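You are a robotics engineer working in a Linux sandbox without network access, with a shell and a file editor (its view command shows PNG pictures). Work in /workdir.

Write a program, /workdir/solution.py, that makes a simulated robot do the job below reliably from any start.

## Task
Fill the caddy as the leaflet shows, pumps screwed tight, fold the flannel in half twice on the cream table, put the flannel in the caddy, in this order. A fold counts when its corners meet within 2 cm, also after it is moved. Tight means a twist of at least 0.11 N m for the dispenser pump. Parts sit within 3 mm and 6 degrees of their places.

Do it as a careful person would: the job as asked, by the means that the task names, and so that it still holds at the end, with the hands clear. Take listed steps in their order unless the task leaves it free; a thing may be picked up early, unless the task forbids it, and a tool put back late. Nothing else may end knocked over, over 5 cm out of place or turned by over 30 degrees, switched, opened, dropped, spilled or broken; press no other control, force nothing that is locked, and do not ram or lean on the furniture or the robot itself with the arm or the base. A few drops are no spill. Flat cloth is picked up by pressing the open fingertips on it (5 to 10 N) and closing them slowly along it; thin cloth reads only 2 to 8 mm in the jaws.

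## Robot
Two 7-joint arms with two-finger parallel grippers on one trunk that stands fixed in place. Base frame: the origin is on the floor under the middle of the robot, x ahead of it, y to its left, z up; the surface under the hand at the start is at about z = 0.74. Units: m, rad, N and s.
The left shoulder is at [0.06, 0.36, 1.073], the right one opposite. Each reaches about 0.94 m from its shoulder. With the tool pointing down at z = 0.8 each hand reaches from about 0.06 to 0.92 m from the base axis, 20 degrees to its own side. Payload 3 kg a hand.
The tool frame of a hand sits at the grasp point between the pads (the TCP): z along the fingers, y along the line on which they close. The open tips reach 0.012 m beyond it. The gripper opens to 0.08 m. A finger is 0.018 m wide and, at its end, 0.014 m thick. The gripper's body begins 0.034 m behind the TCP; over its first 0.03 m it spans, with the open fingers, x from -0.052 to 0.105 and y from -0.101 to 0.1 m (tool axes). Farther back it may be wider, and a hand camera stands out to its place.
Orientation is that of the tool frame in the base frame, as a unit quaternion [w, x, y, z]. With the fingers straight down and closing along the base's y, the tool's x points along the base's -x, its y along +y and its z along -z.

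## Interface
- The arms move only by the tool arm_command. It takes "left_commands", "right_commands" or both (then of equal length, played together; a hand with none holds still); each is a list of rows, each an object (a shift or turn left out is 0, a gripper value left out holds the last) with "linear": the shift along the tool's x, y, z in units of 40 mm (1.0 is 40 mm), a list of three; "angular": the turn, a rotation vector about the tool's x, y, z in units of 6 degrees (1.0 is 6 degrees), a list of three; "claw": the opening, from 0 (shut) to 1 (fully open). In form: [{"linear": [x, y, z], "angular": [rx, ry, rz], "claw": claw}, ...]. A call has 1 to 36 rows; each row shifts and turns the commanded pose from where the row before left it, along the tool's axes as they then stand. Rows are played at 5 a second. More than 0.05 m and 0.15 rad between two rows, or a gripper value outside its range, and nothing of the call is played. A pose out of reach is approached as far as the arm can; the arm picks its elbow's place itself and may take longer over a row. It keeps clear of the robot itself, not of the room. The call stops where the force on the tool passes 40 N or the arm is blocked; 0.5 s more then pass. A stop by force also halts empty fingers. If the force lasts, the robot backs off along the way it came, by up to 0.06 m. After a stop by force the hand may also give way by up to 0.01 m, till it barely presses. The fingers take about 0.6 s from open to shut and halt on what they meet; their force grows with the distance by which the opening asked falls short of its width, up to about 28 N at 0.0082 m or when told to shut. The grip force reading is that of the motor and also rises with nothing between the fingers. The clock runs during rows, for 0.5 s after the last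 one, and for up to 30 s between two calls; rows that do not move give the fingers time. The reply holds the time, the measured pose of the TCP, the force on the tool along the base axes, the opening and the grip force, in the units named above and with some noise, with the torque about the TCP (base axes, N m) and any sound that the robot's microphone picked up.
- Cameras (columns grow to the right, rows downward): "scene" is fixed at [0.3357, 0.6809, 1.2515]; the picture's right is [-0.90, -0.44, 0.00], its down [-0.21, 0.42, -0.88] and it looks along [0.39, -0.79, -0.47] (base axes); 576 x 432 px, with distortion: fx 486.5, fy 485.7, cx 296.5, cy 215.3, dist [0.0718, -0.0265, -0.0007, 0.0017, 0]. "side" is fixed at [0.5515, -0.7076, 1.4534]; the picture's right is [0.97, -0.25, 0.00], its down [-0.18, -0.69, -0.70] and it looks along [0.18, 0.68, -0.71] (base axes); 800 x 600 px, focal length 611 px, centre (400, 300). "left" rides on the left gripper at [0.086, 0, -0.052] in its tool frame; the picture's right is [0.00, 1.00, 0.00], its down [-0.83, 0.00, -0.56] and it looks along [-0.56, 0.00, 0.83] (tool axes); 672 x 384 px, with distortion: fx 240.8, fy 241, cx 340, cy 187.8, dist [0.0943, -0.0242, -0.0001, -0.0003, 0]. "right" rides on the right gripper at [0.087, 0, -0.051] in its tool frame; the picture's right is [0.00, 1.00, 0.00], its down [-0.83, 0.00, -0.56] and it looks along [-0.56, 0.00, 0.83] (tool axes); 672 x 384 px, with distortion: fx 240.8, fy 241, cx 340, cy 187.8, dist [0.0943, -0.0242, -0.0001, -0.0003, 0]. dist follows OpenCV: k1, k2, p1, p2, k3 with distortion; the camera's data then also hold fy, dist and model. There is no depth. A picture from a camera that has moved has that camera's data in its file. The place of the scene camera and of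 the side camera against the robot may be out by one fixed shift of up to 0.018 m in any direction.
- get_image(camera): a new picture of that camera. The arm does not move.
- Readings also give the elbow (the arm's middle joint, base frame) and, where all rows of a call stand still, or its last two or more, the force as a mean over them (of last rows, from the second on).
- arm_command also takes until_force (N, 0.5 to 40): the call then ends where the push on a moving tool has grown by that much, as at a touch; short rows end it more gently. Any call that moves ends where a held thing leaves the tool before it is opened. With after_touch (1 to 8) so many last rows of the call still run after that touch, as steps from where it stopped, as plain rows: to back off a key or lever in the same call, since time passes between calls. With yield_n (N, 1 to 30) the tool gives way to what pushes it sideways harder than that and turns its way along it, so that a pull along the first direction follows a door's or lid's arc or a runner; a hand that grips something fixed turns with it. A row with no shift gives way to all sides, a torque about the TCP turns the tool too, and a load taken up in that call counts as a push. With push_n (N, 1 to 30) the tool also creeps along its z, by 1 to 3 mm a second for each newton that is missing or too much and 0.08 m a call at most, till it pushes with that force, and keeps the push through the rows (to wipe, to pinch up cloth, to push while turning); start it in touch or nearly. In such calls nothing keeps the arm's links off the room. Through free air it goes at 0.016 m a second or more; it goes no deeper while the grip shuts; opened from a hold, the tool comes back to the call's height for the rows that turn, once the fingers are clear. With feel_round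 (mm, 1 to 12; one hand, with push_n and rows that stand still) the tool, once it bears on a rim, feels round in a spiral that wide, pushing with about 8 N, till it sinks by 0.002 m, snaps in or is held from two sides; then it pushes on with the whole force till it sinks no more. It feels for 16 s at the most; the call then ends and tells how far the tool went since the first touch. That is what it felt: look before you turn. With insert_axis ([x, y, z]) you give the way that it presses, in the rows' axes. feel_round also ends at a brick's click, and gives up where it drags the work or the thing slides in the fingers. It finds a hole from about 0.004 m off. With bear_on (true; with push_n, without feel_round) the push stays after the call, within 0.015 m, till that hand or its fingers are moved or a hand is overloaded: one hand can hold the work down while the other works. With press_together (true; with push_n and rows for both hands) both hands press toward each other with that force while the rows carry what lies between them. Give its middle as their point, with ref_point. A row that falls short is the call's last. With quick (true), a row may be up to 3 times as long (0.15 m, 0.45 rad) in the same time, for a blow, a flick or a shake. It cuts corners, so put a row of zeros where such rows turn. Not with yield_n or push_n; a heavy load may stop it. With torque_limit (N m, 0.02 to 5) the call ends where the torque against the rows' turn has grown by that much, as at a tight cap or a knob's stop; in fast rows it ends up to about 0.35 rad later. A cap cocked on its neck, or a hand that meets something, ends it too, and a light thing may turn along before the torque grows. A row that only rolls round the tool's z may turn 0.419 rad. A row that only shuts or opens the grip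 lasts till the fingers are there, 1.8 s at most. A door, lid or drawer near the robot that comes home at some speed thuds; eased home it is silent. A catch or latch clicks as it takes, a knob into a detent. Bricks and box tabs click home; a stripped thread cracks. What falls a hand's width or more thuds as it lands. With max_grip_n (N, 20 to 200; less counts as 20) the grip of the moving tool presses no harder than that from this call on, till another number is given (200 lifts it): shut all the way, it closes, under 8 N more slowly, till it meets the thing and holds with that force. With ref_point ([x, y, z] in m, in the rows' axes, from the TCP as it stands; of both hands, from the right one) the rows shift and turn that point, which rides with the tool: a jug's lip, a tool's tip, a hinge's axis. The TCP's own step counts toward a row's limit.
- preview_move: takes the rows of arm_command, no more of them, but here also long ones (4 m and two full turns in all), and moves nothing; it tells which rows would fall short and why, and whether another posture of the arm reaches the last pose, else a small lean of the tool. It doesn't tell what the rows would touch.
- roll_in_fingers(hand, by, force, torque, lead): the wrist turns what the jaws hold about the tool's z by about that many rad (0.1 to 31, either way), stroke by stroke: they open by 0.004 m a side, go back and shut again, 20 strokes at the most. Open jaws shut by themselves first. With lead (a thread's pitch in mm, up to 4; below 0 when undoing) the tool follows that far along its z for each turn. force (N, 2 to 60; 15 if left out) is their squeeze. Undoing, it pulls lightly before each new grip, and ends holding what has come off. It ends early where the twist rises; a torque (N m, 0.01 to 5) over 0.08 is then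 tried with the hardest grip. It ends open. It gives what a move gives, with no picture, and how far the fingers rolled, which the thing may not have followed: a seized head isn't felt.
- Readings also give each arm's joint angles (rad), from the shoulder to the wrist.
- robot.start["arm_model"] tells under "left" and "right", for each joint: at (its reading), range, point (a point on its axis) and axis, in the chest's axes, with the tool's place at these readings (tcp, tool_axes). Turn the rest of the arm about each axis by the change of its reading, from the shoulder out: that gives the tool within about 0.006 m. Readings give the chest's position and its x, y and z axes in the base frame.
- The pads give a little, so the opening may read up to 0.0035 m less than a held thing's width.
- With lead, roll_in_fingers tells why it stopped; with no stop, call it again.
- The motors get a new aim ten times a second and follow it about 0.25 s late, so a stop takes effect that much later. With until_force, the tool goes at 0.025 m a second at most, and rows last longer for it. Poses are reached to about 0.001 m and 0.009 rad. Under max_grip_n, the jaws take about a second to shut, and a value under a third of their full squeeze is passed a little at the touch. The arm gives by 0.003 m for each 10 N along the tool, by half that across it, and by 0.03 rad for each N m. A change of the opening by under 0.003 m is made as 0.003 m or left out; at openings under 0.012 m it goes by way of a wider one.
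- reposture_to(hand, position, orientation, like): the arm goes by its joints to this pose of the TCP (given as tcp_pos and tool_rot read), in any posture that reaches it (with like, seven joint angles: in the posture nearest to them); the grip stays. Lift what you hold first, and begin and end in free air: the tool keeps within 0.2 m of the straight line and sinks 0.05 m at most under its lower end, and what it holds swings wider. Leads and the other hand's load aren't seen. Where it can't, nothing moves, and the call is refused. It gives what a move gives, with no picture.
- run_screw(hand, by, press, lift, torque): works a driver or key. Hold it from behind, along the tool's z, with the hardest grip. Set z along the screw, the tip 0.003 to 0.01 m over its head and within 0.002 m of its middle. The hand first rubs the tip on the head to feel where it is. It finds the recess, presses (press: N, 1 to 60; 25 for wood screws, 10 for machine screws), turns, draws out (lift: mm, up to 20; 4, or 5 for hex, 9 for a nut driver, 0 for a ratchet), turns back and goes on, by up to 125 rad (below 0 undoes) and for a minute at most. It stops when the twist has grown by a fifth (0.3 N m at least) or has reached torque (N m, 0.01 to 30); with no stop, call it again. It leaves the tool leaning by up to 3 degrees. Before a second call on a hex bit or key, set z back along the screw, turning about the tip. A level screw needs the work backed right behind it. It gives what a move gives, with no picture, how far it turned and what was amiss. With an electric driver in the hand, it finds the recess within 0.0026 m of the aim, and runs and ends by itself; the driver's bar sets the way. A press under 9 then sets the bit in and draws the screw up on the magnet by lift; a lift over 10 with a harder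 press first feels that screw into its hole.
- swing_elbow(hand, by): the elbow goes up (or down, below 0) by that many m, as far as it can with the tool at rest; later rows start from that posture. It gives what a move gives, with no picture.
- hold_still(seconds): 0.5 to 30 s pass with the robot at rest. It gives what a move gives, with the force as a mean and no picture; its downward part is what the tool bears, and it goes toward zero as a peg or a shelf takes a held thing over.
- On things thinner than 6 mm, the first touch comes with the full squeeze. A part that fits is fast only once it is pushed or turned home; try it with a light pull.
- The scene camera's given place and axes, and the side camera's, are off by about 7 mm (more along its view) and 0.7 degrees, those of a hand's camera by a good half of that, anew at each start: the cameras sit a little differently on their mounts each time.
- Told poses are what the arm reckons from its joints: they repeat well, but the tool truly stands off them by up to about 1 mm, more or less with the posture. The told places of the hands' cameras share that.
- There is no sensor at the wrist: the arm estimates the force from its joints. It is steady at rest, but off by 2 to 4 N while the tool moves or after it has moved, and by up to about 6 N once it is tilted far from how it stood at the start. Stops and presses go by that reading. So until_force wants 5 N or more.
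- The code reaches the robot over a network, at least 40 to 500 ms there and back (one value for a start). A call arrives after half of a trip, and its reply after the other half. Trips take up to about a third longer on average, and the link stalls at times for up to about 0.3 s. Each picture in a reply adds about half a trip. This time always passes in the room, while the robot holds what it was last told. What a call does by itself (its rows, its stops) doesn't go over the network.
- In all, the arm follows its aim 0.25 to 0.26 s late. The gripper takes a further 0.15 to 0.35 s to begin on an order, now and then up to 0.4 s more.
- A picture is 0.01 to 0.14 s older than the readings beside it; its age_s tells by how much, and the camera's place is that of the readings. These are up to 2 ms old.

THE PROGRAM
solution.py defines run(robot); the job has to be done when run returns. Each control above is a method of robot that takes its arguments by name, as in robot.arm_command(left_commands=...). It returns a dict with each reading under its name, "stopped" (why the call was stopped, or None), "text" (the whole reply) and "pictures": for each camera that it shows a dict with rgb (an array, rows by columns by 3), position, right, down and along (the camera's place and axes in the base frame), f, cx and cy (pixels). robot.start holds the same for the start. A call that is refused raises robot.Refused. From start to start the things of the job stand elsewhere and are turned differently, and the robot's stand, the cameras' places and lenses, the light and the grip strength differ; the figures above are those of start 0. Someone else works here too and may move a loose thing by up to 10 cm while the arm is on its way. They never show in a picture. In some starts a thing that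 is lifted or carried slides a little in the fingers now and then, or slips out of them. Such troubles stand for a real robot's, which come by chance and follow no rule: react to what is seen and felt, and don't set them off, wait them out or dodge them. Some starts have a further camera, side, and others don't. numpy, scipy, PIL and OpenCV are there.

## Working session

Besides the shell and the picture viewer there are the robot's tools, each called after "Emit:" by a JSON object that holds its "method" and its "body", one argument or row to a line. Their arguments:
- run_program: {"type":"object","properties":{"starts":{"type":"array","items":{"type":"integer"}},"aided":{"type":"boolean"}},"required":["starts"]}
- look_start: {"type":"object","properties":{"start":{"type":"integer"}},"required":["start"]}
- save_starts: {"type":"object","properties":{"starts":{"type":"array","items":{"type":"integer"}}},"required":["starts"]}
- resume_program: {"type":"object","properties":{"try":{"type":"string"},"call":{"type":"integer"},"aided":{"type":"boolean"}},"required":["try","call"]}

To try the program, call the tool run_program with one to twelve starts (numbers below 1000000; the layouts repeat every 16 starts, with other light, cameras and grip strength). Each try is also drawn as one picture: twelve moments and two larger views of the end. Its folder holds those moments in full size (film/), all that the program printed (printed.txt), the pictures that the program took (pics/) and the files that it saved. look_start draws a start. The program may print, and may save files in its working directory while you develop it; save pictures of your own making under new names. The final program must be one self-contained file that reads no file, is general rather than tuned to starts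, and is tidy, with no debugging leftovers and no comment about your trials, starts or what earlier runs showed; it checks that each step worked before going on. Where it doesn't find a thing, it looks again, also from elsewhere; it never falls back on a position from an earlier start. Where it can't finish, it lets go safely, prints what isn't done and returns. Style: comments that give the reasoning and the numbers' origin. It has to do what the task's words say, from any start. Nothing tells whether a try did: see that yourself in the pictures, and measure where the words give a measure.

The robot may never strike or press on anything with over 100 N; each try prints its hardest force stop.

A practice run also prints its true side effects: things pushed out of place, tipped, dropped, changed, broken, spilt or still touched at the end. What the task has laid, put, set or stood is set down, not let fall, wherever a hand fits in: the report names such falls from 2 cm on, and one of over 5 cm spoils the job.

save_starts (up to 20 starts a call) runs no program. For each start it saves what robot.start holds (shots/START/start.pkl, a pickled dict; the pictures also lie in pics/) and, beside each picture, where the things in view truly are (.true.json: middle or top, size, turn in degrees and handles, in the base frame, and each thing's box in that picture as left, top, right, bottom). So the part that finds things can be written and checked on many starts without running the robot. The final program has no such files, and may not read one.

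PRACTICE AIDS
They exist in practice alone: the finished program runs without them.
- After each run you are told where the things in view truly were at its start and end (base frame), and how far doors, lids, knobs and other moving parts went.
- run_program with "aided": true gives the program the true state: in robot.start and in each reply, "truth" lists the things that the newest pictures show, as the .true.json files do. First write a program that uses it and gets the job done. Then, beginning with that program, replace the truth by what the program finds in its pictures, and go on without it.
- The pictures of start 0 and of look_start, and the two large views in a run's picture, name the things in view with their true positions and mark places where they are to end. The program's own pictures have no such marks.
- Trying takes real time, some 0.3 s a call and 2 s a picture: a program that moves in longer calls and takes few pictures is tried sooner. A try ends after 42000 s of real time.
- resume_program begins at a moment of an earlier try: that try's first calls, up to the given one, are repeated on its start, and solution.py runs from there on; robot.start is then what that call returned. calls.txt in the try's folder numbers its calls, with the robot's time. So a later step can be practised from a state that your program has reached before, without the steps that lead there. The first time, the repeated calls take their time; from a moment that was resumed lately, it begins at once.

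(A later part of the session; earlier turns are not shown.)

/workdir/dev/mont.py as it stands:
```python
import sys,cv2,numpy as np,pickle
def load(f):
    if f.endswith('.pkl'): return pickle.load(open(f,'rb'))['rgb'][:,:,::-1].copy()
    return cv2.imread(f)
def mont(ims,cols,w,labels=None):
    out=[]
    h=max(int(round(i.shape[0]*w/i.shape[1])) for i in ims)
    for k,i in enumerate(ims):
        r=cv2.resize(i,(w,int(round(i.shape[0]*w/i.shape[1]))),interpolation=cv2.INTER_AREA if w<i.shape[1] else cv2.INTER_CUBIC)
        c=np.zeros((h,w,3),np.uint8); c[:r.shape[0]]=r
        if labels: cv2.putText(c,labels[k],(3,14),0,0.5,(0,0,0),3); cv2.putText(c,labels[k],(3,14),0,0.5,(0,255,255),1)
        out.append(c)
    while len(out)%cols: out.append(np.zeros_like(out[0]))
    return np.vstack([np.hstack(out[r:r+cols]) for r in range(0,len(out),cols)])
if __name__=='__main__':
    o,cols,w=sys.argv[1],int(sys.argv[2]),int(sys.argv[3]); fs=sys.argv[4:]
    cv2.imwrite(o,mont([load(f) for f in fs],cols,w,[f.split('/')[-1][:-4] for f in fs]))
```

Emit:
{"method": "run_program", "body": {
  "starts": [0,4,5,16,20,21,32,36,37,48,52,53],
  "aided": true
}}

```text
start 0: the program ran to its end; ended at 317 s after 148 calls; force stops 0; side effects: none; picture: runs/029_start0/film.png
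truly, at the start (base frame, m): caddy middle [0.823, -0.261, 0.755], turned -95.0 degrees; hand wash bottle middle [0.597, -0.214, 0.789], turned -89.0 degrees; hand lotion bottle middle [0.65, -0.313, 0.789], turned -86.0 degrees; soap bar middle [0.634, -0.119, 0.771], turned -3.0 degrees; dispenser pump middle [0.641, -0.386, 0.805], turned -90.0 degrees; dispenser pump middle [0.641, -0.446, 0.805], turned -90.0 degrees; flannel middle [0.765, 0.273, 0.761], its own corners [[0.864, 0.297, 0.744], [0.808, 0.173, 0.743], [0.818, 0.22, 0.769], [0.692, 0.39, 0.743]], 31% lying open; cream table top [0.915, -0.02, 0.74], turned -90.0 degrees; caddy top [0.82, -0.292, 0.746], turned -95.0 degrees; pump holder middle [0.648, -0.416, 0.777], turned -90.0 degrees
truly, at the end (base frame, m): caddy middle [0.823, -0.261, 0.755], turned -95.0 degrees; hand wash bottle middle [0.597, -0.214, 0.789], turned -89.0 degrees; hand lotion bottle middle [0.65, -0.313, 0.789], turned -86.0 degrees; soap bar middle [0.634, -0.119, 0.771], turned -3.0 degrees; dispenser pump middle [0.641, -0.386, 0.805], turned -90.0 degrees; dispenser pump middle [0.641, -0.446, 0.805], turned -90.0 degrees; flannel middle [0.729, 0.258, 0.75], its own corners [[0.83, 0.095, 0.761], [0.741, 0.242, 0.743], [0.707, 0.284, 0.743], [0.634, 0.277, 0.75]], 45% lying open; cream table top [0.915, -0.02, 0.74], turned -90.0 degrees; caddy top [0.82, -0.292, 0.746], turned -95.0 degrees; pump holder middle [0.648, -0.416, 0.777], turned -90.0 degrees
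Trying again: an arm fell short of its aim
Trying again: an arm fell short of its aim
Trying again: the flannel is not where it was
Trying again: the flannel is not where it was
EXC Enough()
sp sp la dr sp dr la dr sp dr sp dr la dr  [] 2039 317.2

start 4: the program ran to its end; ended at 304 s after 153 calls; force stops 0; side effects: none; picture: runs/029_start4/film.png
truly, at the start (base frame, m): caddy middle [0.851, -0.329, 0.755], turned -92.0 degrees; hand wash bottle middle [0.633, -0.181, 0.789], turned -79.0 degrees; hand lotion bottle middle [0.636, -0.295, 0.789], turned -102.0 degrees; soap bar middle [0.705, -0.157, 0.771], turned 8.0 degrees; dispenser pump middle [0.639, -0.427, 0.805], turned -108.0 degrees; dispenser pump middle [0.62, -0.484, 0.805], turned -108.0 degrees; flannel middle [0.765, 0.273, 0.761], its own corners [[0.864, 0.296, 0.744], [0.808, 0.173, 0.743], [0.818, 0.22, 0.769], [0.692, 0.39, 0.743]], 31% lying open; cream table top [0.915, -0.02, 0.74], turned -90.0 degrees; caddy top [0.85, -0.36, 0.746], turned -92.0 degrees; pump holder middle [0.636, -0.457, 0.777], turned -108.0 degrees
truly, at the end (base frame, m): caddy middle [0.851, -0.329, 0.755], turned -92.0 degrees; hand wash bottle middle [0.633, -0.181, 0.789], turned -79.0 degrees; hand lotion bottle middle [0.636, -0.295, 0.789], turned -102.0 degrees; soap bar middle [0.705, -0.157, 0.771], turned 8.0 degrees; dispenser pump middle [0.639, -0.427, 0.805], turned -108.0 degrees; dispenser pump middle [0.62, -0.484, 0.805], turned -108.0 degrees; flannel middle [0.675, 0.081, 0.753], its own corners [[0.605, 0.017, 0.743], [0.607, 0.021, 0.759], [0.618, 0.016, 0.755], [0.606, 0.018, 0.749]], 27% lying open; cream table top [0.915, -0.02, 0.74], turned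 -90.0 degrees; caddy top [0.85, -0.36, 0.746], turned -92.0 degrees; pump holder middle [0.636, -0.457, 0.777], turned -108.0 degrees
dr la dr la dr sp fi se  [11, 13] 2092 304.4

start 5: the program ran to its end; ended at 331 s after 149 calls; force stops 0; side effects: none; picture: runs/029_start5/film.png
truly, at the start (base frame, m): caddy middle [0.816, -0.211, 0.755], turned -87.0 degrees; hand wash bottle middle [0.613, -0.192, 0.789], turned -92.0 degrees; hand lotion bottle middle [0.647, -0.305, 0.789], turned -75.0 degrees; soap bar middle [0.597, -0.13, 0.771], turned 3.0 degrees; dispenser pump middle [0.677, -0.401, 0.805], turned -122.0 degrees; dispenser pump middle [0.645, -0.451, 0.805], turned -122.0 degrees; flannel middle [0.765, 0.273, 0.761], its own corners [[0.864, 0.296, 0.744], [0.808, 0.173, 0.743], [0.818, 0.22, 0.769], [0.692, 0.39, 0.743]], 31% lying open; cream table top [0.915, -0.02, 0.74], turned -90.0 degrees; caddy top [0.818, -0.242, 0.746], turned -87.0 degrees; pump holder middle [0.667, -0.43, 0.777], turned -122.0 degrees
truly, at the end (base frame, m): caddy middle [0.816, -0.211, 0.755], turned -87.0 degrees; hand wash bottle middle [0.613, -0.192, 0.789], turned -92.0 degrees; hand lotion bottle middle [0.647, -0.305, 0.789], turned -75.0 degrees; soap bar middle [0.597, -0.13, 0.771], turned 3.0 degrees; dispenser pump middle [0.677, -0.401, 0.805], turned -122.0 degrees; dispenser pump middle [0.645, -0.451, 0.805], turned -122.0 degrees; flannel middle [0.68, 0.078, 0.752], its own corners [[0.603, 0.023, 0.758], [0.621, 0.01, 0.753], [0.619, 0.013, 0.748], [0.612, 0.019, 0.743]], 29% lying open; cream table top [0.915, -0.02, 0.74], turned -90.0 degrees; caddy top [0.818, -0.242, 0.746], turned -87.0 degrees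; pump holder middle [0.667, -0.43, 0.777], turned -122.0 degrees
Trying again: the flannel is not between the fingers
dr sp dr sp fi se  [18, 22] 2212 330.9

start 16: the program ran to its end; ended at 398 s after 179 calls; force stops 0; side effects: none; picture: runs/029_start16/film.png
truly, at the start (base frame, m): caddy middle [0.823, -0.261, 0.755], turned -95.0 degrees; hand wash bottle middle [0.597, -0.214, 0.789], turned -89.0 degrees; hand lotion bottle middle [0.65, -0.313, 0.789], turned -86.0 degrees; soap bar middle [0.634, -0.119, 0.771], turned -3.0 degrees; dispenser pump middle [0.64, -0.386, 0.805], turned -90.0 degrees; dispenser pump middle [0.641, -0.446, 0.805], turned -90.0 degrees; flannel middle [0.765, 0.273, 0.761], its own corners [[0.864, 0.296, 0.744], [0.808, 0.173, 0.743], [0.818, 0.22, 0.769], [0.692, 0.39, 0.743]], 31% lying open; cream table top [0.915, -0.02, 0.74], turned -90.0 degrees; caddy top [0.82, -0.292, 0.746], turned -95.0 degrees; pump holder middle [0.648, -0.416, 0.777], turned -90.0 degrees
truly, at the end (base frame, m): caddy middle [0.823, -0.261, 0.755], turned -95.0 degrees; hand wash bottle middle [0.597, -0.214, 0.789], turned -89.0 degrees; hand lotion bottle middle [0.65, -0.313, 0.789], turned -86.0 degrees; soap bar middle [0.634, -0.119, 0.771], turned -3.0 degrees; dispenser pump middle [0.64, -0.386, 0.805], turned -90.0 degrees; dispenser pump middle [0.641, -0.446, 0.805], turned -90.0 degrees; flannel middle [0.679, 0.08, 0.753], its own corners [[0.611, 0.015, 0.761], [0.628, 0.007, 0.757], [0.625, 0.008, 0.748], [0.61, 0.022, 0.744]], 26% lying open; cream table top [0.915, -0.02, 0.74], turned -90.0 degrees; caddy top [0.82, -0.292, 0.746], turned -95.0 degrees; pump holder middle [0.648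, -0.416, 0.777], turned -90.0 degrees
Trying again: the flannel is not where it was
Trying again: the flannel is not between the fingers
Trying again: the flannel is not between the fingers
dr la dr la dr sp fi se  [14, 23] 2504 397.7

start 20: the program ran to its end; ended at 240 s after 122 calls; force stops 0; side effects: none; picture: runs/029_start20/film.png
truly, at the start (base frame, m): caddy middle [0.851, -0.329, 0.755], turned -92.0 degrees; hand wash bottle middle [0.633, -0.181, 0.789], turned -79.0 degrees; hand lotion bottle middle [0.636, -0.295, 0.789], turned -102.0 degrees; soap bar middle [0.705, -0.157, 0.771], turned 8.0 degrees; dispenser pump middle [0.639, -0.427, 0.805], turned -108.0 degrees; dispenser pump middle [0.62, -0.484, 0.805], turned -108.0 degrees; flannel middle [0.765, 0.273, 0.761], its own corners [[0.864, 0.296, 0.744], [0.808, 0.173, 0.743], [0.818, 0.22, 0.769], [0.692, 0.39, 0.743]], 31% lying open; cream table top [0.915, -0.02, 0.74], turned -90.0 degrees; caddy top [0.85, -0.36, 0.746], turned -92.0 degrees; pump holder middle [0.636, -0.457, 0.777], turned -108.0 degrees
truly, at the end (base frame, m): caddy middle [0.851, -0.329, 0.755], turned -92.0 degrees; hand wash bottle middle [0.633, -0.181, 0.789], turned -79.0 degrees; hand lotion bottle middle [0.636, -0.295, 0.789], turned -102.0 degrees; soap bar middle [0.705, -0.157, 0.771], turned 8.0 degrees; dispenser pump middle [0.639, -0.427, 0.805], turned -108.0 degrees; dispenser pump middle [0.62, -0.484, 0.805], turned -108.0 degrees; flannel middle [0.677, 0.076, 0.754], its own corners [[0.608, 0.025, 0.75], [0.611, 0.012, 0.743], [0.623, 0.012, 0.744], [0.61, 0.027, 0.759]], 25% lying open; cream table top [0.915, -0.02, 0.74], turned -90.0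 degrees; caddy top [0.85, -0.36, 0.746], turned -92.0 degrees; pump holder middle [0.636, -0.457, 0.777], turned -108.0 degrees
Trying again: the flannel is not between the fingers
dr sp sp fi se  [16, 20] 1641 239.8

start 21: the program ran to its end; ended at 269 s after 140 calls; force stops 0; side effects: none; picture: runs/029_start21/film.png
truly, at the start (base frame, m): caddy middle [0.816, -0.211, 0.755], turned -87.0 degrees; hand wash bottle middle [0.613, -0.192, 0.789], turned -92.0 degrees; hand lotion bottle middle [0.647, -0.305, 0.789], turned -75.0 degrees; soap bar middle [0.597, -0.13, 0.771], turned 3.0 degrees; dispenser pump middle [0.677, -0.401, 0.805], turned -122.0 degrees; dispenser pump middle [0.645, -0.451, 0.805], turned -122.0 degrees; flannel middle [0.765, 0.273, 0.761], its own corners [[0.864, 0.296, 0.744], [0.808, 0.173, 0.743], [0.818, 0.22, 0.769], [0.692, 0.39, 0.743]], 31% lying open; cream table top [0.915, -0.02, 0.74], turned -90.0 degrees; caddy top [0.818, -0.242, 0.746], turned -87.0 degrees; pump holder middle [0.667, -0.43, 0.777], turned -122.0 degrees
truly, at the end (base frame, m): caddy middle [0.816, -0.211, 0.755], turned -87.0 degrees; hand wash bottle middle [0.613, -0.192, 0.789], turned -92.0 degrees; hand lotion bottle middle [0.647, -0.305, 0.789], turned -75.0 degrees; soap bar middle [0.597, -0.13, 0.771], turned 3.0 degrees; dispenser pump middle [0.677, -0.401, 0.805], turned -122.0 degrees; dispenser pump middle [0.645, -0.451, 0.805], turned -122.0 degrees; flannel middle [0.677, 0.078, 0.754], its own corners [[0.628, 0.008, 0.743], [0.606, 0.017, 0.758], [0.617, 0.015, 0.754], [0.618, 0.009, 0.748]], 26% lying open; cream table top [0.915, -0.02, 0.74], turned -90.0 degrees; caddy top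 [0.818, -0.242, 0.746], turned -87.0 degrees; pump holder middle [0.667, -0.43, 0.777], turned -122.0 degrees
Trying again: an arm fell short of its aim
Trying again: an arm fell short of its aim
Trying again: the flannel is not between the fingers
dr la dr sp sp fi se  [10, 24] 1802 269.4

start 32: the program ran to its end; ended at 483 s after 214 calls; force stops 1, the hardest at 45 N; side effects: none; picture: runs/029_start32/film.png
truly, at the start (base frame, m): caddy middle [0.823, -0.261, 0.755], turned -95.0 degrees; hand wash bottle middle [0.597, -0.214, 0.789], turned -89.0 degrees; hand lotion bottle middle [0.65, -0.313, 0.789], turned -86.0 degrees; soap bar middle [0.634, -0.119, 0.771], turned -3.0 degrees; dispenser pump middle [0.64, -0.386, 0.805], turned -90.0 degrees; dispenser pump middle [0.641, -0.446, 0.805], turned -90.0 degrees; flannel middle [0.765, 0.273, 0.761], its own corners [[0.864, 0.296, 0.744], [0.808, 0.173, 0.743], [0.818, 0.22, 0.769], [0.692, 0.39, 0.743]], 31% lying open; cream table top [0.915, -0.02, 0.74], turned -90.0 degrees; caddy top [0.82, -0.292, 0.746], turned -95.0 degrees; pump holder middle [0.648, -0.416, 0.777], turned -90.0 degrees
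truly, at the end (base frame, m): caddy middle [0.823, -0.261, 0.755], turned -95.0 degrees; hand wash bottle middle [0.597, -0.214, 0.789], turned -89.0 degrees; hand lotion bottle middle [0.65, -0.313, 0.789], turned -86.0 degrees; soap bar middle [0.634, -0.119, 0.771], turned -3.0 degrees; dispenser pump middle [0.64, -0.386, 0.805], turned -90.0 degrees; dispenser pump middle [0.641, -0.446, 0.805], turned -90.0 degrees; flannel middle [0.679, 0.078, 0.753], its own corners [[0.621, 0.012, 0.743], [0.623, 0.002, 0.748], [0.62, 0.015, 0.757], [0.611, 0.02, 0.758]], 26% lying open; cream table top [0.915, -0.02, 0.74], turned -90.0 degrees; caddy top [0.82, -0.292, 0.746], turned -95.0 degrees; pump holder middle [0.648, -0.416, 0.777], turned -90.0 degrees
Trying again: the flannel is not between the fingers
Trying again: an arm fell short of its aim
Trying again: an arm fell short of its aim
Trying again: the flannel does not come to lie neatly
dr la dr sp sp la dr sp dr sp dr sp fi se  [11, 22] 3154 482.9

start 36: the program ran to its end; ended at 386 s after 183 calls; force stops 1, the hardest at 55 N; side effects: none; picture: runs/029_start36/film.png
truly, at the start (base frame, m): caddy middle [0.851, -0.329, 0.755], turned -92.0 degrees; hand wash bottle middle [0.633, -0.181, 0.789], turned -79.0 degrees; hand lotion bottle middle [0.636, -0.295, 0.789], turned -102.0 degrees; soap bar middle [0.705, -0.157, 0.771], turned 8.0 degrees; dispenser pump middle [0.639, -0.427, 0.805], turned -108.0 degrees; dispenser pump middle [0.62, -0.484, 0.805], turned -108.0 degrees; flannel middle [0.765, 0.273, 0.761], its own corners [[0.864, 0.296, 0.744], [0.808, 0.173, 0.743], [0.818, 0.22, 0.769], [0.692, 0.39, 0.743]], 31% lying open; cream table top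 [0.915, -0.02, 0.74], turned -90.0 degrees; caddy top [0.85, -0.36, 0.746], turned -92.0 degrees; pump holder middle [0.636, -0.457, 0.777], turned -108.0 degrees
truly, at the end (base frame, m): caddy middle [0.851, -0.329, 0.755], turned -92.0 degrees; hand wash bottle middle [0.633, -0.181, 0.789], turned -79.0 degrees; hand lotion bottle middle [0.636, -0.295, 0.789], turned -102.0 degrees; soap bar middle [0.705, -0.157, 0.771], turned 8.0 degrees; dispenser pump middle [0.639, -0.427, 0.805], turned -108.0 degrees; dispenser pump middle [0.62, -0.484, 0.805], turned -108.0 degrees; flannel middle [0.678, 0.081, 0.753], its own corners [[0.616, 0.018, 0.743], [0.627, 0.005, 0.743], [0.623, 0.018, 0.755], [0.609, 0.021, 0.757]], 27% lying open; cream table top [0.915, -0.02, 0.74], turned -90.0 degrees; caddy top [0.85, -0.36, 0.746], turned -92.0 degrees; pump holder middle [0.636, -0.457, 0.777], turned -108.0 degrees
Trying again: an arm fell short of its aim
Trying again: an arm fell short of its aim
Trying again: an arm fell short of its aim
Trying again: the flannel is not between the fingers
dr la dr sp dr sp fi se  [10, 24] 2663 386.2

start 37: the program ran to its end; ended at 292 s after 145 calls; force stops 0; side effects: none; picture: runs/029_start37/film.png
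truly, at the start (base frame, m): caddy middle [0.816, -0.211, 0.755], turned -87.0 degrees; hand wash bottle middle [0.613, -0.192, 0.789], turned -92.0 degrees; hand lotion bottle middle [0.647, -0.305, 0.789], turned -75.0 degrees; soap bar middle [0.597, -0.13, 0.771], turned 3.0 degrees; dispenser pump middle [0.677, -0.401, 0.805], turned -122.0 degrees; dispenser pump middle [0.645, -0.451, 0.805], turned -122.0 degrees; flannel middle [0.765, 0.273, 0.761], its own corners [[0.864, 0.296, 0.744], [0.808, 0.173, 0.743], [0.818, 0.22, 0.769], [0.692, 0.39, 0.743]], 31% lying open; cream table top [0.915, -0.02, 0.74], turned -90.0 degrees; caddy top [0.818, -0.242, 0.746], turned -87.0 degrees; pump holder middle [0.667, -0.43, 0.777], turned -122.0 degrees
truly, at the end (base frame, m): caddy middle [0.816, -0.211, 0.755], turned -87.0 degrees; hand wash bottle middle [0.613, -0.192, 0.789], turned -92.0 degrees; hand lotion bottle middle [0.647, -0.305, 0.789], turned -75.0 degrees; soap bar middle [0.597, -0.13, 0.771], turned 3.0 degrees; dispenser pump middle [0.677, -0.401, 0.805], turned -122.0 degrees; dispenser pump middle [0.645, -0.451, 0.805], turned -122.0 degrees; flannel middle [0.677, 0.076, 0.752], its own corners [[0.616, 0.01, 0.743], [0.62, 0.004, 0.747], [0.622, 0.01, 0.756], [0.606, 0.018, 0.756]], 27% lying open; cream table top [0.915, -0.02, 0.74], turned -90.0 degrees; caddy top [0.818, -0.242, 0.746], turned -87.0 degrees; pump holder middle [0.667, -0.43, 0.777], turned -122.0 degrees
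dr sp dr la dr sp fi se  [10, 20] 2120 292.0

start 48: the program ran to its end; ended at 411 s after 183 calls; force stops 0; side effects: none; picture: runs/029_start48/film.png
truly, at the start (base frame, m): caddy middle [0.823, -0.261, 0.755], turned -95.0 degrees; hand wash bottle middle [0.597, -0.214, 0.789], turned -89.0 degrees; hand lotion bottle middle [0.65, -0.313, 0.789], turned -86.0 degrees; soap bar middle [0.634, -0.119, 0.771], turned -3.0 degrees; dispenser pump middle [0.64, -0.386, 0.805], turned -90.0 degrees; dispenser pump middle [0.641, -0.446, 0.805], turned -90.0 degrees; flannel middle [0.765, 0.273, 0.761], its own corners [[0.864, 0.296, 0.744], [0.808, 0.173, 0.743], [0.818, 0.22, 0.769], [0.692, 0.39, 0.743]], 31% lying open; cream table top [0.915, -0.02, 0.74], turned -90.0 degrees; caddy top [0.82, -0.292, 0.746], turned -95.0 degrees; pump holder middle [0.648, -0.416, 0.777], turned -90.0 degrees
truly, at the end (base frame, m): caddy middle [0.823, -0.261, 0.755], turned -95.0 degrees; hand wash bottle middle [0.597, -0.214, 0.789], turned -89.0 degrees; hand lotion bottle middle [0.65, -0.313, 0.789], turned -86.0 degrees; soap bar middle [0.632, -0.121, 0.771], turned -2.0 degrees; dispenser pump middle [0.64, -0.386, 0.805], turned -90.0 degrees; dispenser pump middle [0.641, -0.446, 0.805], turned -90.0 degrees; flannel middle [0.747, 0.233, 0.753], its own corners [[0.777, 0.165, 0.743], [0.834, 0.08, 0.747], [0.677, 0.154, 0.743], [0.682, 0.34, 0.745]], 49% lying open; cream table top [0.915, -0.02, 0.74], turned -90.0 degrees; caddy top [0.82, -0.292, 0.746], turned -95.0 degrees; pump holder middle [0.648, -0.416, 0.777], turned -90.0 degrees
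Trying again: the flannel is not between the fingers
Trying again: an arm fell short of its aim
Trying again: an arm fell short of its aim
Trying again: an arm fell short of its aim
Trying again: an arm fell short of its aim
Trying again: the flannel is not between the fingers
EXC Enough()
dr la dr sp fi se dr la dr la dr la dr la  [] 2695 410.6

start 52: the program ran to its end; ended at 320 s after 164 calls; force stops 0; side effects: none; picture: runs/029_start52/film.png
truly, at the start (base frame, m): caddy middle [0.851, -0.329, 0.755], turned -92.0 degrees; hand wash bottle middle [0.633, -0.181, 0.789], turned -79.0 degrees; hand lotion bottle middle [0.636, -0.295, 0.789], turned -102.0 degrees; soap bar middle [0.705, -0.157, 0.771], turned 8.0 degrees; dispenser pump middle [0.639, -0.427, 0.805], turned -108.0 degrees; dispenser pump middle [0.62, -0.484, 0.805], turned -108.0 degrees; flannel middle [0.765, 0.273, 0.761], its own corners [[0.864, 0.296, 0.744], [0.808, 0.173, 0.743], [0.818, 0.22, 0.769], [0.692, 0.39, 0.743]], 31% lying open; cream table top [0.915, -0.02, 0.74], turned -90.0 degrees; caddy top [0.85, -0.36, 0.746], turned -92.0 degrees; pump holder middle [0.636, -0.457, 0.777], turned -108.0 degrees
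truly, at the end (base frame, m): caddy middle [0.851, -0.329, 0.755], turned -92.0 degrees; hand wash bottle middle [0.633, -0.181, 0.789], turned -79.0 degrees; hand lotion bottle middle [0.636, -0.295, 0.789], turned -102.0 degrees; soap bar middle [0.705, -0.157, 0.771], turned 8.0 degrees; dispenser pump middle [0.639, -0.427, 0.805], turned -108.0 degrees; dispenser pump middle [0.62, -0.484, 0.805], turned -108.0 degrees; flannel middle [0.674, 0.078, 0.754], its own corners [[0.61, 0.01, 0.757], [0.607, 0.025, 0.766], [0.618, 0.015, 0.743], [0.609, 0.012, 0.746]], 26% lying open; cream table top [0.915, -0.02, 0.74], turned -90.0 degrees; caddy top [0.85, -0.36, 0.746], turned -92.0 degrees; pump holder middle [0.636, -0.457, 0.777], turned -108.0 degrees
Trying again: an arm fell short of its aim
Trying again: an arm fell short of its aim
sp sp la dr sp dr sp fi se  [9, 15] 2244 320.1

start 53: the program ran to its end; ended at 64 s after 28 calls; force stops 0; side effects: none; picture: runs/029_start53/film.png
truly, at the start (base frame, m): caddy middle [0.816, -0.211, 0.755], turned -87.0 degrees; hand wash bottle middle [0.613, -0.192, 0.789], turned -92.0 degrees; hand lotion bottle middle [0.647, -0.305, 0.789], turned -75.0 degrees; soap bar middle [0.597, -0.13, 0.771], turned 3.0 degrees; dispenser pump middle [0.677, -0.401, 0.805], turned -122.0 degrees; dispenser pump middle [0.645, -0.451, 0.805], turned -122.0 degrees; flannel middle [0.765, 0.273, 0.761], its own corners [[0.864, 0.296, 0.744], [0.808, 0.173, 0.743], [0.818, 0.22, 0.769], [0.692, 0.39, 0.743]], 31% lying open; cream table top [0.915, -0.02, 0.74], turned -90.0 degrees; caddy top [0.818, -0.242, 0.746], turned -87.0 degrees; pump holder middle [0.667, -0.43, 0.777],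 turned -122.0 degrees
truly, at the end (base frame, m): caddy middle [0.816, -0.211, 0.755], turned -87.0 degrees; hand wash bottle middle [0.613, -0.192, 0.789], turned -92.0 degrees; hand lotion bottle middle [0.647, -0.305, 0.789], turned -75.0 degrees; soap bar middle [0.597, -0.13, 0.771], turned 3.0 degrees; dispenser pump middle [0.677, -0.401, 0.805], turned -122.0 degrees; dispenser pump middle [0.645, -0.451, 0.805], turned -122.0 degrees; flannel middle [0.738, 0.249, 0.759], its own corners [[0.811, 0.35, 0.743], [0.821, 0.183, 0.743], [0.804, 0.232, 0.774], [0.646, 0.166, 0.743]], 33% lying open; cream table top [0.915, -0.02, 0.74], turned -90.0 degrees; caddy top [0.818, -0.242, 0.746], turned -87.0 degrees; pump holder middle [0.667, -0.43, 0.777], turned -122.0 degrees
EXC Trouble('the flannel is not between the fingers')
 [] 248 64.1
```

```bash
cd /workdir; sed -n 1,200p dev/e16.py | head -60; cat /tmp/t5.py; cat /tmp/t7.py; cat /tmp/t8.py; cat /tmp/t2.py
```

```text
# ---- cloth trials: slack, carry on the table
import os
ORDER=None; P={}
def gaps(c): return np.round(sorted(np.linalg.norm((c[i]-c[j])[:2])*1000 for i in range(4) for j in range(i))).astype(int).tolist()
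def look(h,tag): S.tag=tag; return h.look()
def state(F,tag):
    global ORDER
    S.tag=tag; o=F.overview(); c=S.cloth(tag)
    if ORDER is None: ORDER=list(np.argsort(-c[:,2]))
    c=c[ORDER]; m=c[:,:2].mean(0)-o.middle; a=o.yaw+90*round((heading(m)+135-o.yaw)/90)
    q=(c[:,:2]-c[3,:2])@yawed(a)[:2,:2]*1000
    log('STATE',tag,np.round(q[:3]).astype(int).tolist(),'z',np.round((c[:3,2]-c[3,2])*1000).astype(int).tolist(),'gap',gaps(c)[-1],'yaw %.0f'%wrap(a),'sides',o.sides.round(3),o.middle.round(3),'t',S.last['time'])
    F.left.move(REST['left'])
    return o,wrap(a),gaps(c)[-1]
def lc(*a,f=lower_corner): r=f(*a); log('  lower corner',r); S.cloth('  '); return r
lower_corner=lc
def near(A,F,outline,inward,tag,depth=0.058,path=0):
    hand=A.right; ahead,leftward=towards(inward),towards(inward+90)
    corner=outline.points[outline.farthest(inward-135)]
    hand.travel(jaw(corner+leftward*depth+ahead*0.03,TABLE+0.11,inward,-1))
    close=Outline(look(hand,tag+'c'),0.022)
    edge=close.edge_point(close.points[close.farthest(inward-135)],leftward,depth,-ahead)
    F.pinch({hand:(edge,inward,-1)},4); look(hand,tag+'p'); log('  pinched',hand.width); S.cloth('  up')
    grip,final=edge+ahead*0.06,0; away=towards(final)
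    end=np.array([0.68,0.08])+(yawed(final-inward)@at(grip-outline.middle,0))[:2]
    def over(xy,z,angle=final): return {hand:hand.leaning(at(xy,z),angle+90)}
    F.carry([over(grip+ahead*0.03,0.83,inward),over(grip+ahead*0.05,0.95,inward),over(grip+[0.02,-0.1],1.0,inward)],4,speed=0.1)
    F.carry([over(end+away*0.09,0.95),over(end+away*0.09,0.9)],4,speed=0.15,settle=3)
    F.carry([over(end+away*0.085,0.856),over(end+away*0.012,0.799),over(end,0.789),over(end,0.768)],4,speed=0.07,settle=1,pressing=True); look(hand,tag+'l'); S.cloth('  laid')
    F.open_in_tray(final); hand.move(hand.aim.shifted(UP*0.06),speed=0.08)

STARTS=[0,4,5,16,20,21,32,36,37,48,52,53]
def scramble(A,F,rng,lift):
    o=F.overview(); h=A.left
    p=o.middle+rng.uniform(-0.04,0.04,2); p[0]=min(p[0],0.76); yaw=rng.uniform(-70,70)
    pose=h.leaning(at(p,TABLE+0.014),yaw); h.travel(pose.raised_to(0.83),0.07)
    h.move(pose,speed=0.05,settle=1,until_force=12); h.grip(0.0); log('scramble width',h.width)
    q=np.array([rng.uniform(0.68,0.76),rng.uniform(0.1,0.3)]); y2=rng.uniform(-80,80)
    h.move(h.pose.raised_to(TABLE+lift),h.leaning(at(q,TABLE+lift),y2),h.leaning(at(q+[0,rng.uniform(-0.06,0.06)],TABLE+0.05),y2),speed=0.15); h.grip(0.06); F.folds=0
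class Enough(Exception): pass
def run(robot):
    globals()['S']=Spy(robot); A=Arms(S); sc=Scene(A.right); F=Folding(A,sc); t0=time.time(); k=STARTS.index(start_number()); out=[]; rng=np.random.default_rng(k+SEED)
    log('SLACK','V%d'%(k%4))
    try:
        F.keep_clear(F.overview()); sc.calibrate(); sc.calibrate_by_caddy(A.left); pickle.dump({h.name:h.mount for h in A.hands},open('mounts.pkl','wb')); sc.heaps=[]
        if k%4>=1: F.drag_out(F.overview())
        if k%4>=2: F.spread(F.overview())
        if k%4>=3: F.first_fold(F.overview())
        scramble(A,F,rng,[0.3,0.12,0.25][k//4])
        ns=F.next_step
        def next_step(o):
            st=ns(o); log('STEP',st.__name__,'shot',S.n); S.cloth('fold1' if st.__name__=='second_fold' else 'before')
            if len(F.steps)>=14: raise Enough()
            return st
        F.next_step=next_step
        retried(F.fold,F.put_down,7); o,yaw,g=state(F,'fold'); out.append(g)
        log('CARRY',dict(depth=0.058)); near(A,F,o,yaw,'t0'); o,yaw,g=state(F,'t0_x'); out.append(g)
    except Exception as e: log(traceback.format_exc()); print('EXC',repr(e)[:80])
    print(''.join(s.__name__[:2]+' ' for s in F.steps),out,round(time.time()-t0),S.last['time'])
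SEED=0
from off import *
import re
for d in runs(sys.argv[1]):
    L=open(d+'/log.txt').read()
    C=lambda t:[np.array(eval(m)) for m in re.findall(r'^'+t+r' cloth (\[\[.*\]\])',L,re.M)]
    if not C('fold'): print(d,'none'); continue
    f=C('fold')[-1]; o=np.argsort(-f[:,2]); f=f[o]; a=C('fold1')[-1][o]
    s='%3s %s L%4d%4d R%4d%4d yaw%3d |'%(d[23:],re.findall('SLACK (.*)',L)[0].ljust(5),*np.round((a[1]-a[0])[:2]*1000),*np.round((a[2]-a[3])[:2]*1000),round(heading(a[0]-a[3])-90))
    lc=np.array(re.findall(r'lower corner \[(.*)\]',L)[-1].split(),float); s+=' seen%4d%4d c3mv%3d%3d'%(*np.round((lc-a[3,:2])*1000),*np.round((f[3]-a[3])[:2]*1000))
    for m,dep in zip(re.findall(r'STATE \S+ (\[\[.*\]\]) z',L),['']+re.findall(r"'depth': 0.0(\d)",L)): s+=' ||'+dep+' '.join('%4d%4d'%tuple(x) for x in eval(m))
    print(s)
from off import *
import re
rows=[]
for b in sys.argv[1:]:
  for d in runs(b):
    L=open(d+'/log.txt').read()
    f=re.findall(r'^fold cloth (\[\[.*\]\])',L,re.M)
    if not f: continue
    o=np.argsort(-np.array(eval(f[-1]))[:,2])
    st=[np.array(eval(m)) for m in re.findall(r'STATE \S+ (\[\[.*\]\]) z',L)]
    for i,part in enumerate(L.split('CARRY ')[1:]):
        w=re.findall(r'pinched (\S+)',part); up=re.findall(r'up cloth (\[\[.*\]\])',part); la=re.findall(r'laid cloth (\[\[.*\]\])',part)
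        if not(w and up and la) or len(st)<i+2: continue
        u=np.array(eval(up[0]))[o]; l=np.array(eval(la[0]))[o]; D=st[i+1]-st[i]
        rows.append((part.split('\n')[0],u[0,2]-u[3,2],'%s/%-3s %d w%.1f upz %s upx %s before %s delta %s'%(b,d[23:],i,float(w[0])*1000,' '.join('%3d'%x for x in np.round((u[:,2]-0.74)*1000)),' '.join('%3d'%x for x in np.round((u[:3,0]-u[3,0])*1000)),' '.join('%3d'%x for x in st[i][:,0]),' |'.join('%4d%4d'%tuple(x) for x in D))))
for r in sorted(rows): print(r[0],r[2])
from off import *
import re
rows=[]
for b in sys.argv[1:]:
  for d in runs(b):
    L=open(d+'/log.txt').read()
    C=lambda t:[np.array(eval(m)) for m in re.findall(r'^'+t+r' cloth (\[\[.*\]\])',L,re.M)]
    if not C('fold'): continue
    f=C('fold')[-1]; o=np.argsort(-f[:,2]); f=f[o]; a=C('fold1')[-1][o]
    m=re.findall(r'^   cloth (\[\[.*\]\]).*#(\d+)',L,re.M)[-1]; h=np.array(eval(m[0]))[o]; n=int(m[1])
    R={int(l.split()[0][1:]):l for l in open(d+'/rows.txt')}
    P=lambda k:np.array(eval(re.findall(r' p=(\[.*?\])',R[k])[0]))
    w=float(re.findall(r' w=(\S+)',R[n-1])[0])
    k0=max(k for k in R if k<n and float(re.findall(r' w=(\S+)',R[k])[0])>0.05)
    g=lambda v:' '.join('%4d'%x for x in np.round(np.array(v)*1000))
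    rows.append(((f[1]-f[0])[1],'%s/%-3s %-5s L%s inner %3d w%.1f | held c0%s c1%s | fall c0%s c1%s | c1-c0%s | len %s'%(b,d[23:],re.findall('SLACK (.*)',L)[0],g((a[1]-a[0])[:2]),round((a[0,1]-P(k0)[1]+0.029)*1000),w*1000,g(h[0]-P(n-1)),g(h[1]-P(n-1)),g((f[0]-P(n+1))[:2]),g((f[1]-P(n+1))[:2]),g((f[1]-f[0])[1:2]),g([(a[0]-a[3])[1]]))))
for r in sorted(rows): print(r[1])
from off import *
import re
def frame(o,c):
    m=c[:,:2].mean(0)-o.middle; a=o.yaw+90*round((heading(m)+135-o.yaw)/90); return a
def rel(c,a):
    q=(c[:,:2]-c[3,:2])@yawed(a)[:2,:2]*1000; return ' |'.join('%4d%4d'%tuple(np.round(q[i])) for i in (0,1,2))
for b in sys.argv[1:]:
  for d in runs(b):
    L=open(d+'/log.txt').read()
    g=lambda t:(lambda m:np.array(eval(m[-1])) if m else None)(re.findall(r'^'+t+r' cloth (\[\[.*\]\])',L,re.M))
    a,e=g('fold2' if b=='011' else 'over2'),g('end')
    if a is None or e is None: continue
    m=pickle.load(open(d+'/mounts.pkl','rb')); f=max(glob.glob(d+'/shot_*.pkl'),key=os.path.getmtime) if b!='011' else d+'/shot_end.pkl'
    if not os.path.exists(f): print([os.path.basename(x) for x in glob.glob(d+'/shot_*')][-12:]); break
    s=load(f); s.remount(m[s.raw['cam']]); o=Outline(s,0.025); an=frame(o,e)
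    if a[0,2]<a[1,2]: a=a[[1,0,3,2]]; e=e[[1,0,3,2]]
    print(d[14:].rjust(3),re.findall('CARRY_AT (.*)',L),rel(a,0),' -> ',rel(e,an),' z',np.round((e[:,2]-e[3,2])*1000)[:3],round(an))
```

```bash
cd /workdir; ./py /tmp/t5.py 029; cat dev/spy.py; cat dev/off.py
```

```text
/workdir/runs/029_start0 none
  4 V1    L   7 -23 R   4   5 yaw -5 | seen   1   9 c3mv  0  5 ||   6   1   11   3    3   4 ||5   2   4   13  -1    1   1
  5 V2    L   7 -27 R  10  -3 yaw  0 | seen  -2   7 c3mv -2  8 ||   6  -2   16  -8    9  -5 ||5  -9   4    9  -9    7  -6
 16 V3    L   3 -24 R  11  -5 yaw -1 | seen   0   5 c3mv -1  7 ||   7  -4   12  -7    9  -6 ||5   1  -7   17 -16   14 -15
 20 V0    L -12 -33 R  -1  -3 yaw -6 | seen  -1   6 c3mv  0  7 ||   0   4   -7  12   -1  -3 ||5 -14  14  -16  12  -12  -1
 21 V1    L  -2 -27 R   1   2 yaw -4 | seen  -2   8 c3mv -1  7 ||   3   1    1  10    1   1 ||5 -22   9  -11   7  -10   1
 32 V2    L   4 -20 R   3  -2 yaw -5 | seen  -2  11 c3mv  0  8 ||  -1   7    0   6    3  -4 ||5 -10   9   -1   3    1 -10
 36 V3    L   5 -22 R   5  -5 yaw -3 | seen  -2   8 c3mv  0  7 ||   0   3    5   3    5  -6 ||5  -7   3    7   0   11 -13
 37 V0    L   3 -27 R   3   5 yaw -4 | seen  -3  10 c3mv -1  9 ||  -1   6    9   6    4   2 ||5 -10   8    6   0    4  -6
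/workdir/runs/029_start48 none
 52 V2    L   5 -15 R   2   3 yaw -8 | seen   0   6 c3mv  0  5 ||   3   3    7  -4    0   2 ||5 -11  10   -8  -5   -9  -3
/workdir/runs/029_start53 none
# ---- dev harness: logs calls, saves pictures, keeps truth
import pickle, time, traceback
_log=open('log.txt','w')
np.set_printoptions(precision=4,suppress=True,linewidth=200)
def log(*a,**k): print(*a,file=_log,flush=True,**k)
class Spy:
    def __init__(s,robot):
        s.r=robot; s.start=robot.start; s.Refused=robot.Refused; s.last=dict(robot.start); s.truth=robot.start.get('truth'); s.n=0; s.tag=None; s.k=0; s.calls=open('rows.txt','w')
    def __getattr__(s,name):
        f=getattr(s.r,name)
        def g(**kw):
            s.k+=1
            try: rep=f(**kw)
            except s.Refused as e: log('REFUSED',name,str(e)[:200]); raise
            s.last.update({k:v for k,v in rep.items() if k!='pictures'})
            if rep.get('truth'): s.truth=rep['truth']
            if name=='get_image':
                cam=kw['camera']; d=dict(rep['pictures'][cam]); d['readings']={k:v for k,v in s.last.items() if k not in('text','arm_model','pictures')}; d['cam']=cam
                d['rgb']=np.asarray(d['rgb']).astype(np.uint8); s.n+=1
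                tag=s.tag or '%03d'%s.n; s.tag=None
                pickle.dump(d,open(f'shot_{tag}.pkl','wb')); log(f'#{s.k} shot',tag,cam)
            elif name!='preview_move':
                l=s.last; ex=[x for x in rep['text'].split('\n') if x and not x.startswith(('left_','right_','chest','time','truth','stops so far')) and 'joints allow' not in x]
                hs=[h for h in('left','right') if h+'_commands' in kw or kw.get('hand')==h]
                print(f"#{s.k} t={l['time']:.1f} {name[:4]}",*[f"{h[0]}{len(kw.get(h+'_commands',[]))} p={l[h+'_tcp_pos']} F={l[h+'_contact_force']} w={l[h+'_grip_width']} g={l[h+'_gripper_force']} j={l[h+'_joint angles']}" for h in hs],' '.join(ex)[:300],file=s.calls,flush=True)
                if ex: log(f"#{s.k} t={l['time']:.1f}",' '.join(ex)[:170])
            return rep
        return g
    def things(s):
        t=s.truth or []
        return t['things'] if isinstance(t,dict) and 'things' in t else t
    def thing(s,name): return [t for t in s.things() if t['name']==name and 'centre' in t]
    def cloth(s,tag=''):
        t=s.thing('flannel')
        if t:
            if tag: log(tag,'cloth',t[0]['own_corners'],'open',t[0]['lies_open'],'top',t[0]['top_z'],f"#{s.k} t={s.last['time']}")
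            return np.array(t[0]['own_corners'])
def start_number():
    import os
    try: return int(os.getcwd().split('start')[-1].split('_')[0])
    except ValueError: return 0
import sys,glob,pickle,os,time; sys.path.insert(0,'/workdir/dev')
for f in sorted(glob.glob('/workdir/src/[0-9]*.py')): exec(compile(open(f).read(),f,'exec'))
from mont import mont
np.set_printoptions(precision=2,suppress=True,linewidth=200)
def load(f,mount=np.zeros(6)):
    d=pickle.load(open(f,'rb')); r=d['readings']; h=d['cam']; q=r[h+'_tool_rot']
    s=Shot(d,Pose(r[h+'_tcp_pos'],Rotation.from_quat(list(q[1:])+[q[0]]).as_matrix()),r[h+'_grip_width'],mount); s.raw=d; return s
def runs(n): return sorted(glob.glob(f'/workdir/runs/{n}_start*'),key=lambda d:int(d.split('start')[1]))
def bgr(s): return s.rgb[:,:,::-1].astype(np.uint8).copy()
COL={'wood':(0,128,255),'pink':(180,105,255),'purple':(160,0,128),'blue':(255,0,0),'green':(0,200,0),'black':(0,0,0),'cream':(255,255,255)}
def seg(s):
    im=np.full(s.size+(3,),128,np.uint8)
    for k,c in COL.items(): im[s.mask(k)]=c
    im[s.fingers]=bgr(s)[s.fingers]; return im
def save(ims,cols,w,labels=None): cv2.imwrite('/workdir/v/a.png',mont(ims,cols,w,labels))
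MOUNTS=pickle.load(open('/workdir/dev/mounts.pkl','rb')) if os.path.exists('/workdir/dev/mounts.pkl') else {}
def cload(f):
    k=int(f.split('_start')[1].split('/')[0]); s=load(f)
    if k in MOUNTS: s.remount(MOUNTS[k][s.raw['cam']])
    return s
def draw(s,fits,scale=3,crop=None,pad=25,others=()):
    im=cv2.resize(bgr(s),None,fx=scale,fy=scale,interpolation=cv2.INTER_CUBIC); U=[]
    for body,pose in fits:
        loc,n,ch=edge_points(s,body,pose,others); uv=s.project(pose.points(loc)); U.append(s.project(pose.points(body.corners)))
        for u in uv: cv2.circle(im,tuple(np.round(((u+0.5)*scale-0.5)*4).astype(int)),4,(0,0,255),-1,cv2.LINE_AA,2)
    if crop:
        U=np.vstack(U); c=(U.min(0)+U.max(0))/2; r=np.ptp(U,axis=0).max()/2+pad; r=min(r,190); c=np.clip(c,r,np.array(s.size[::-1])-r)
        im=im[int((c[1]-r)*scale):int((c[1]+r)*scale),int((c[0]-r)*scale):int((c[0]+r)*scale)]
    return im
```

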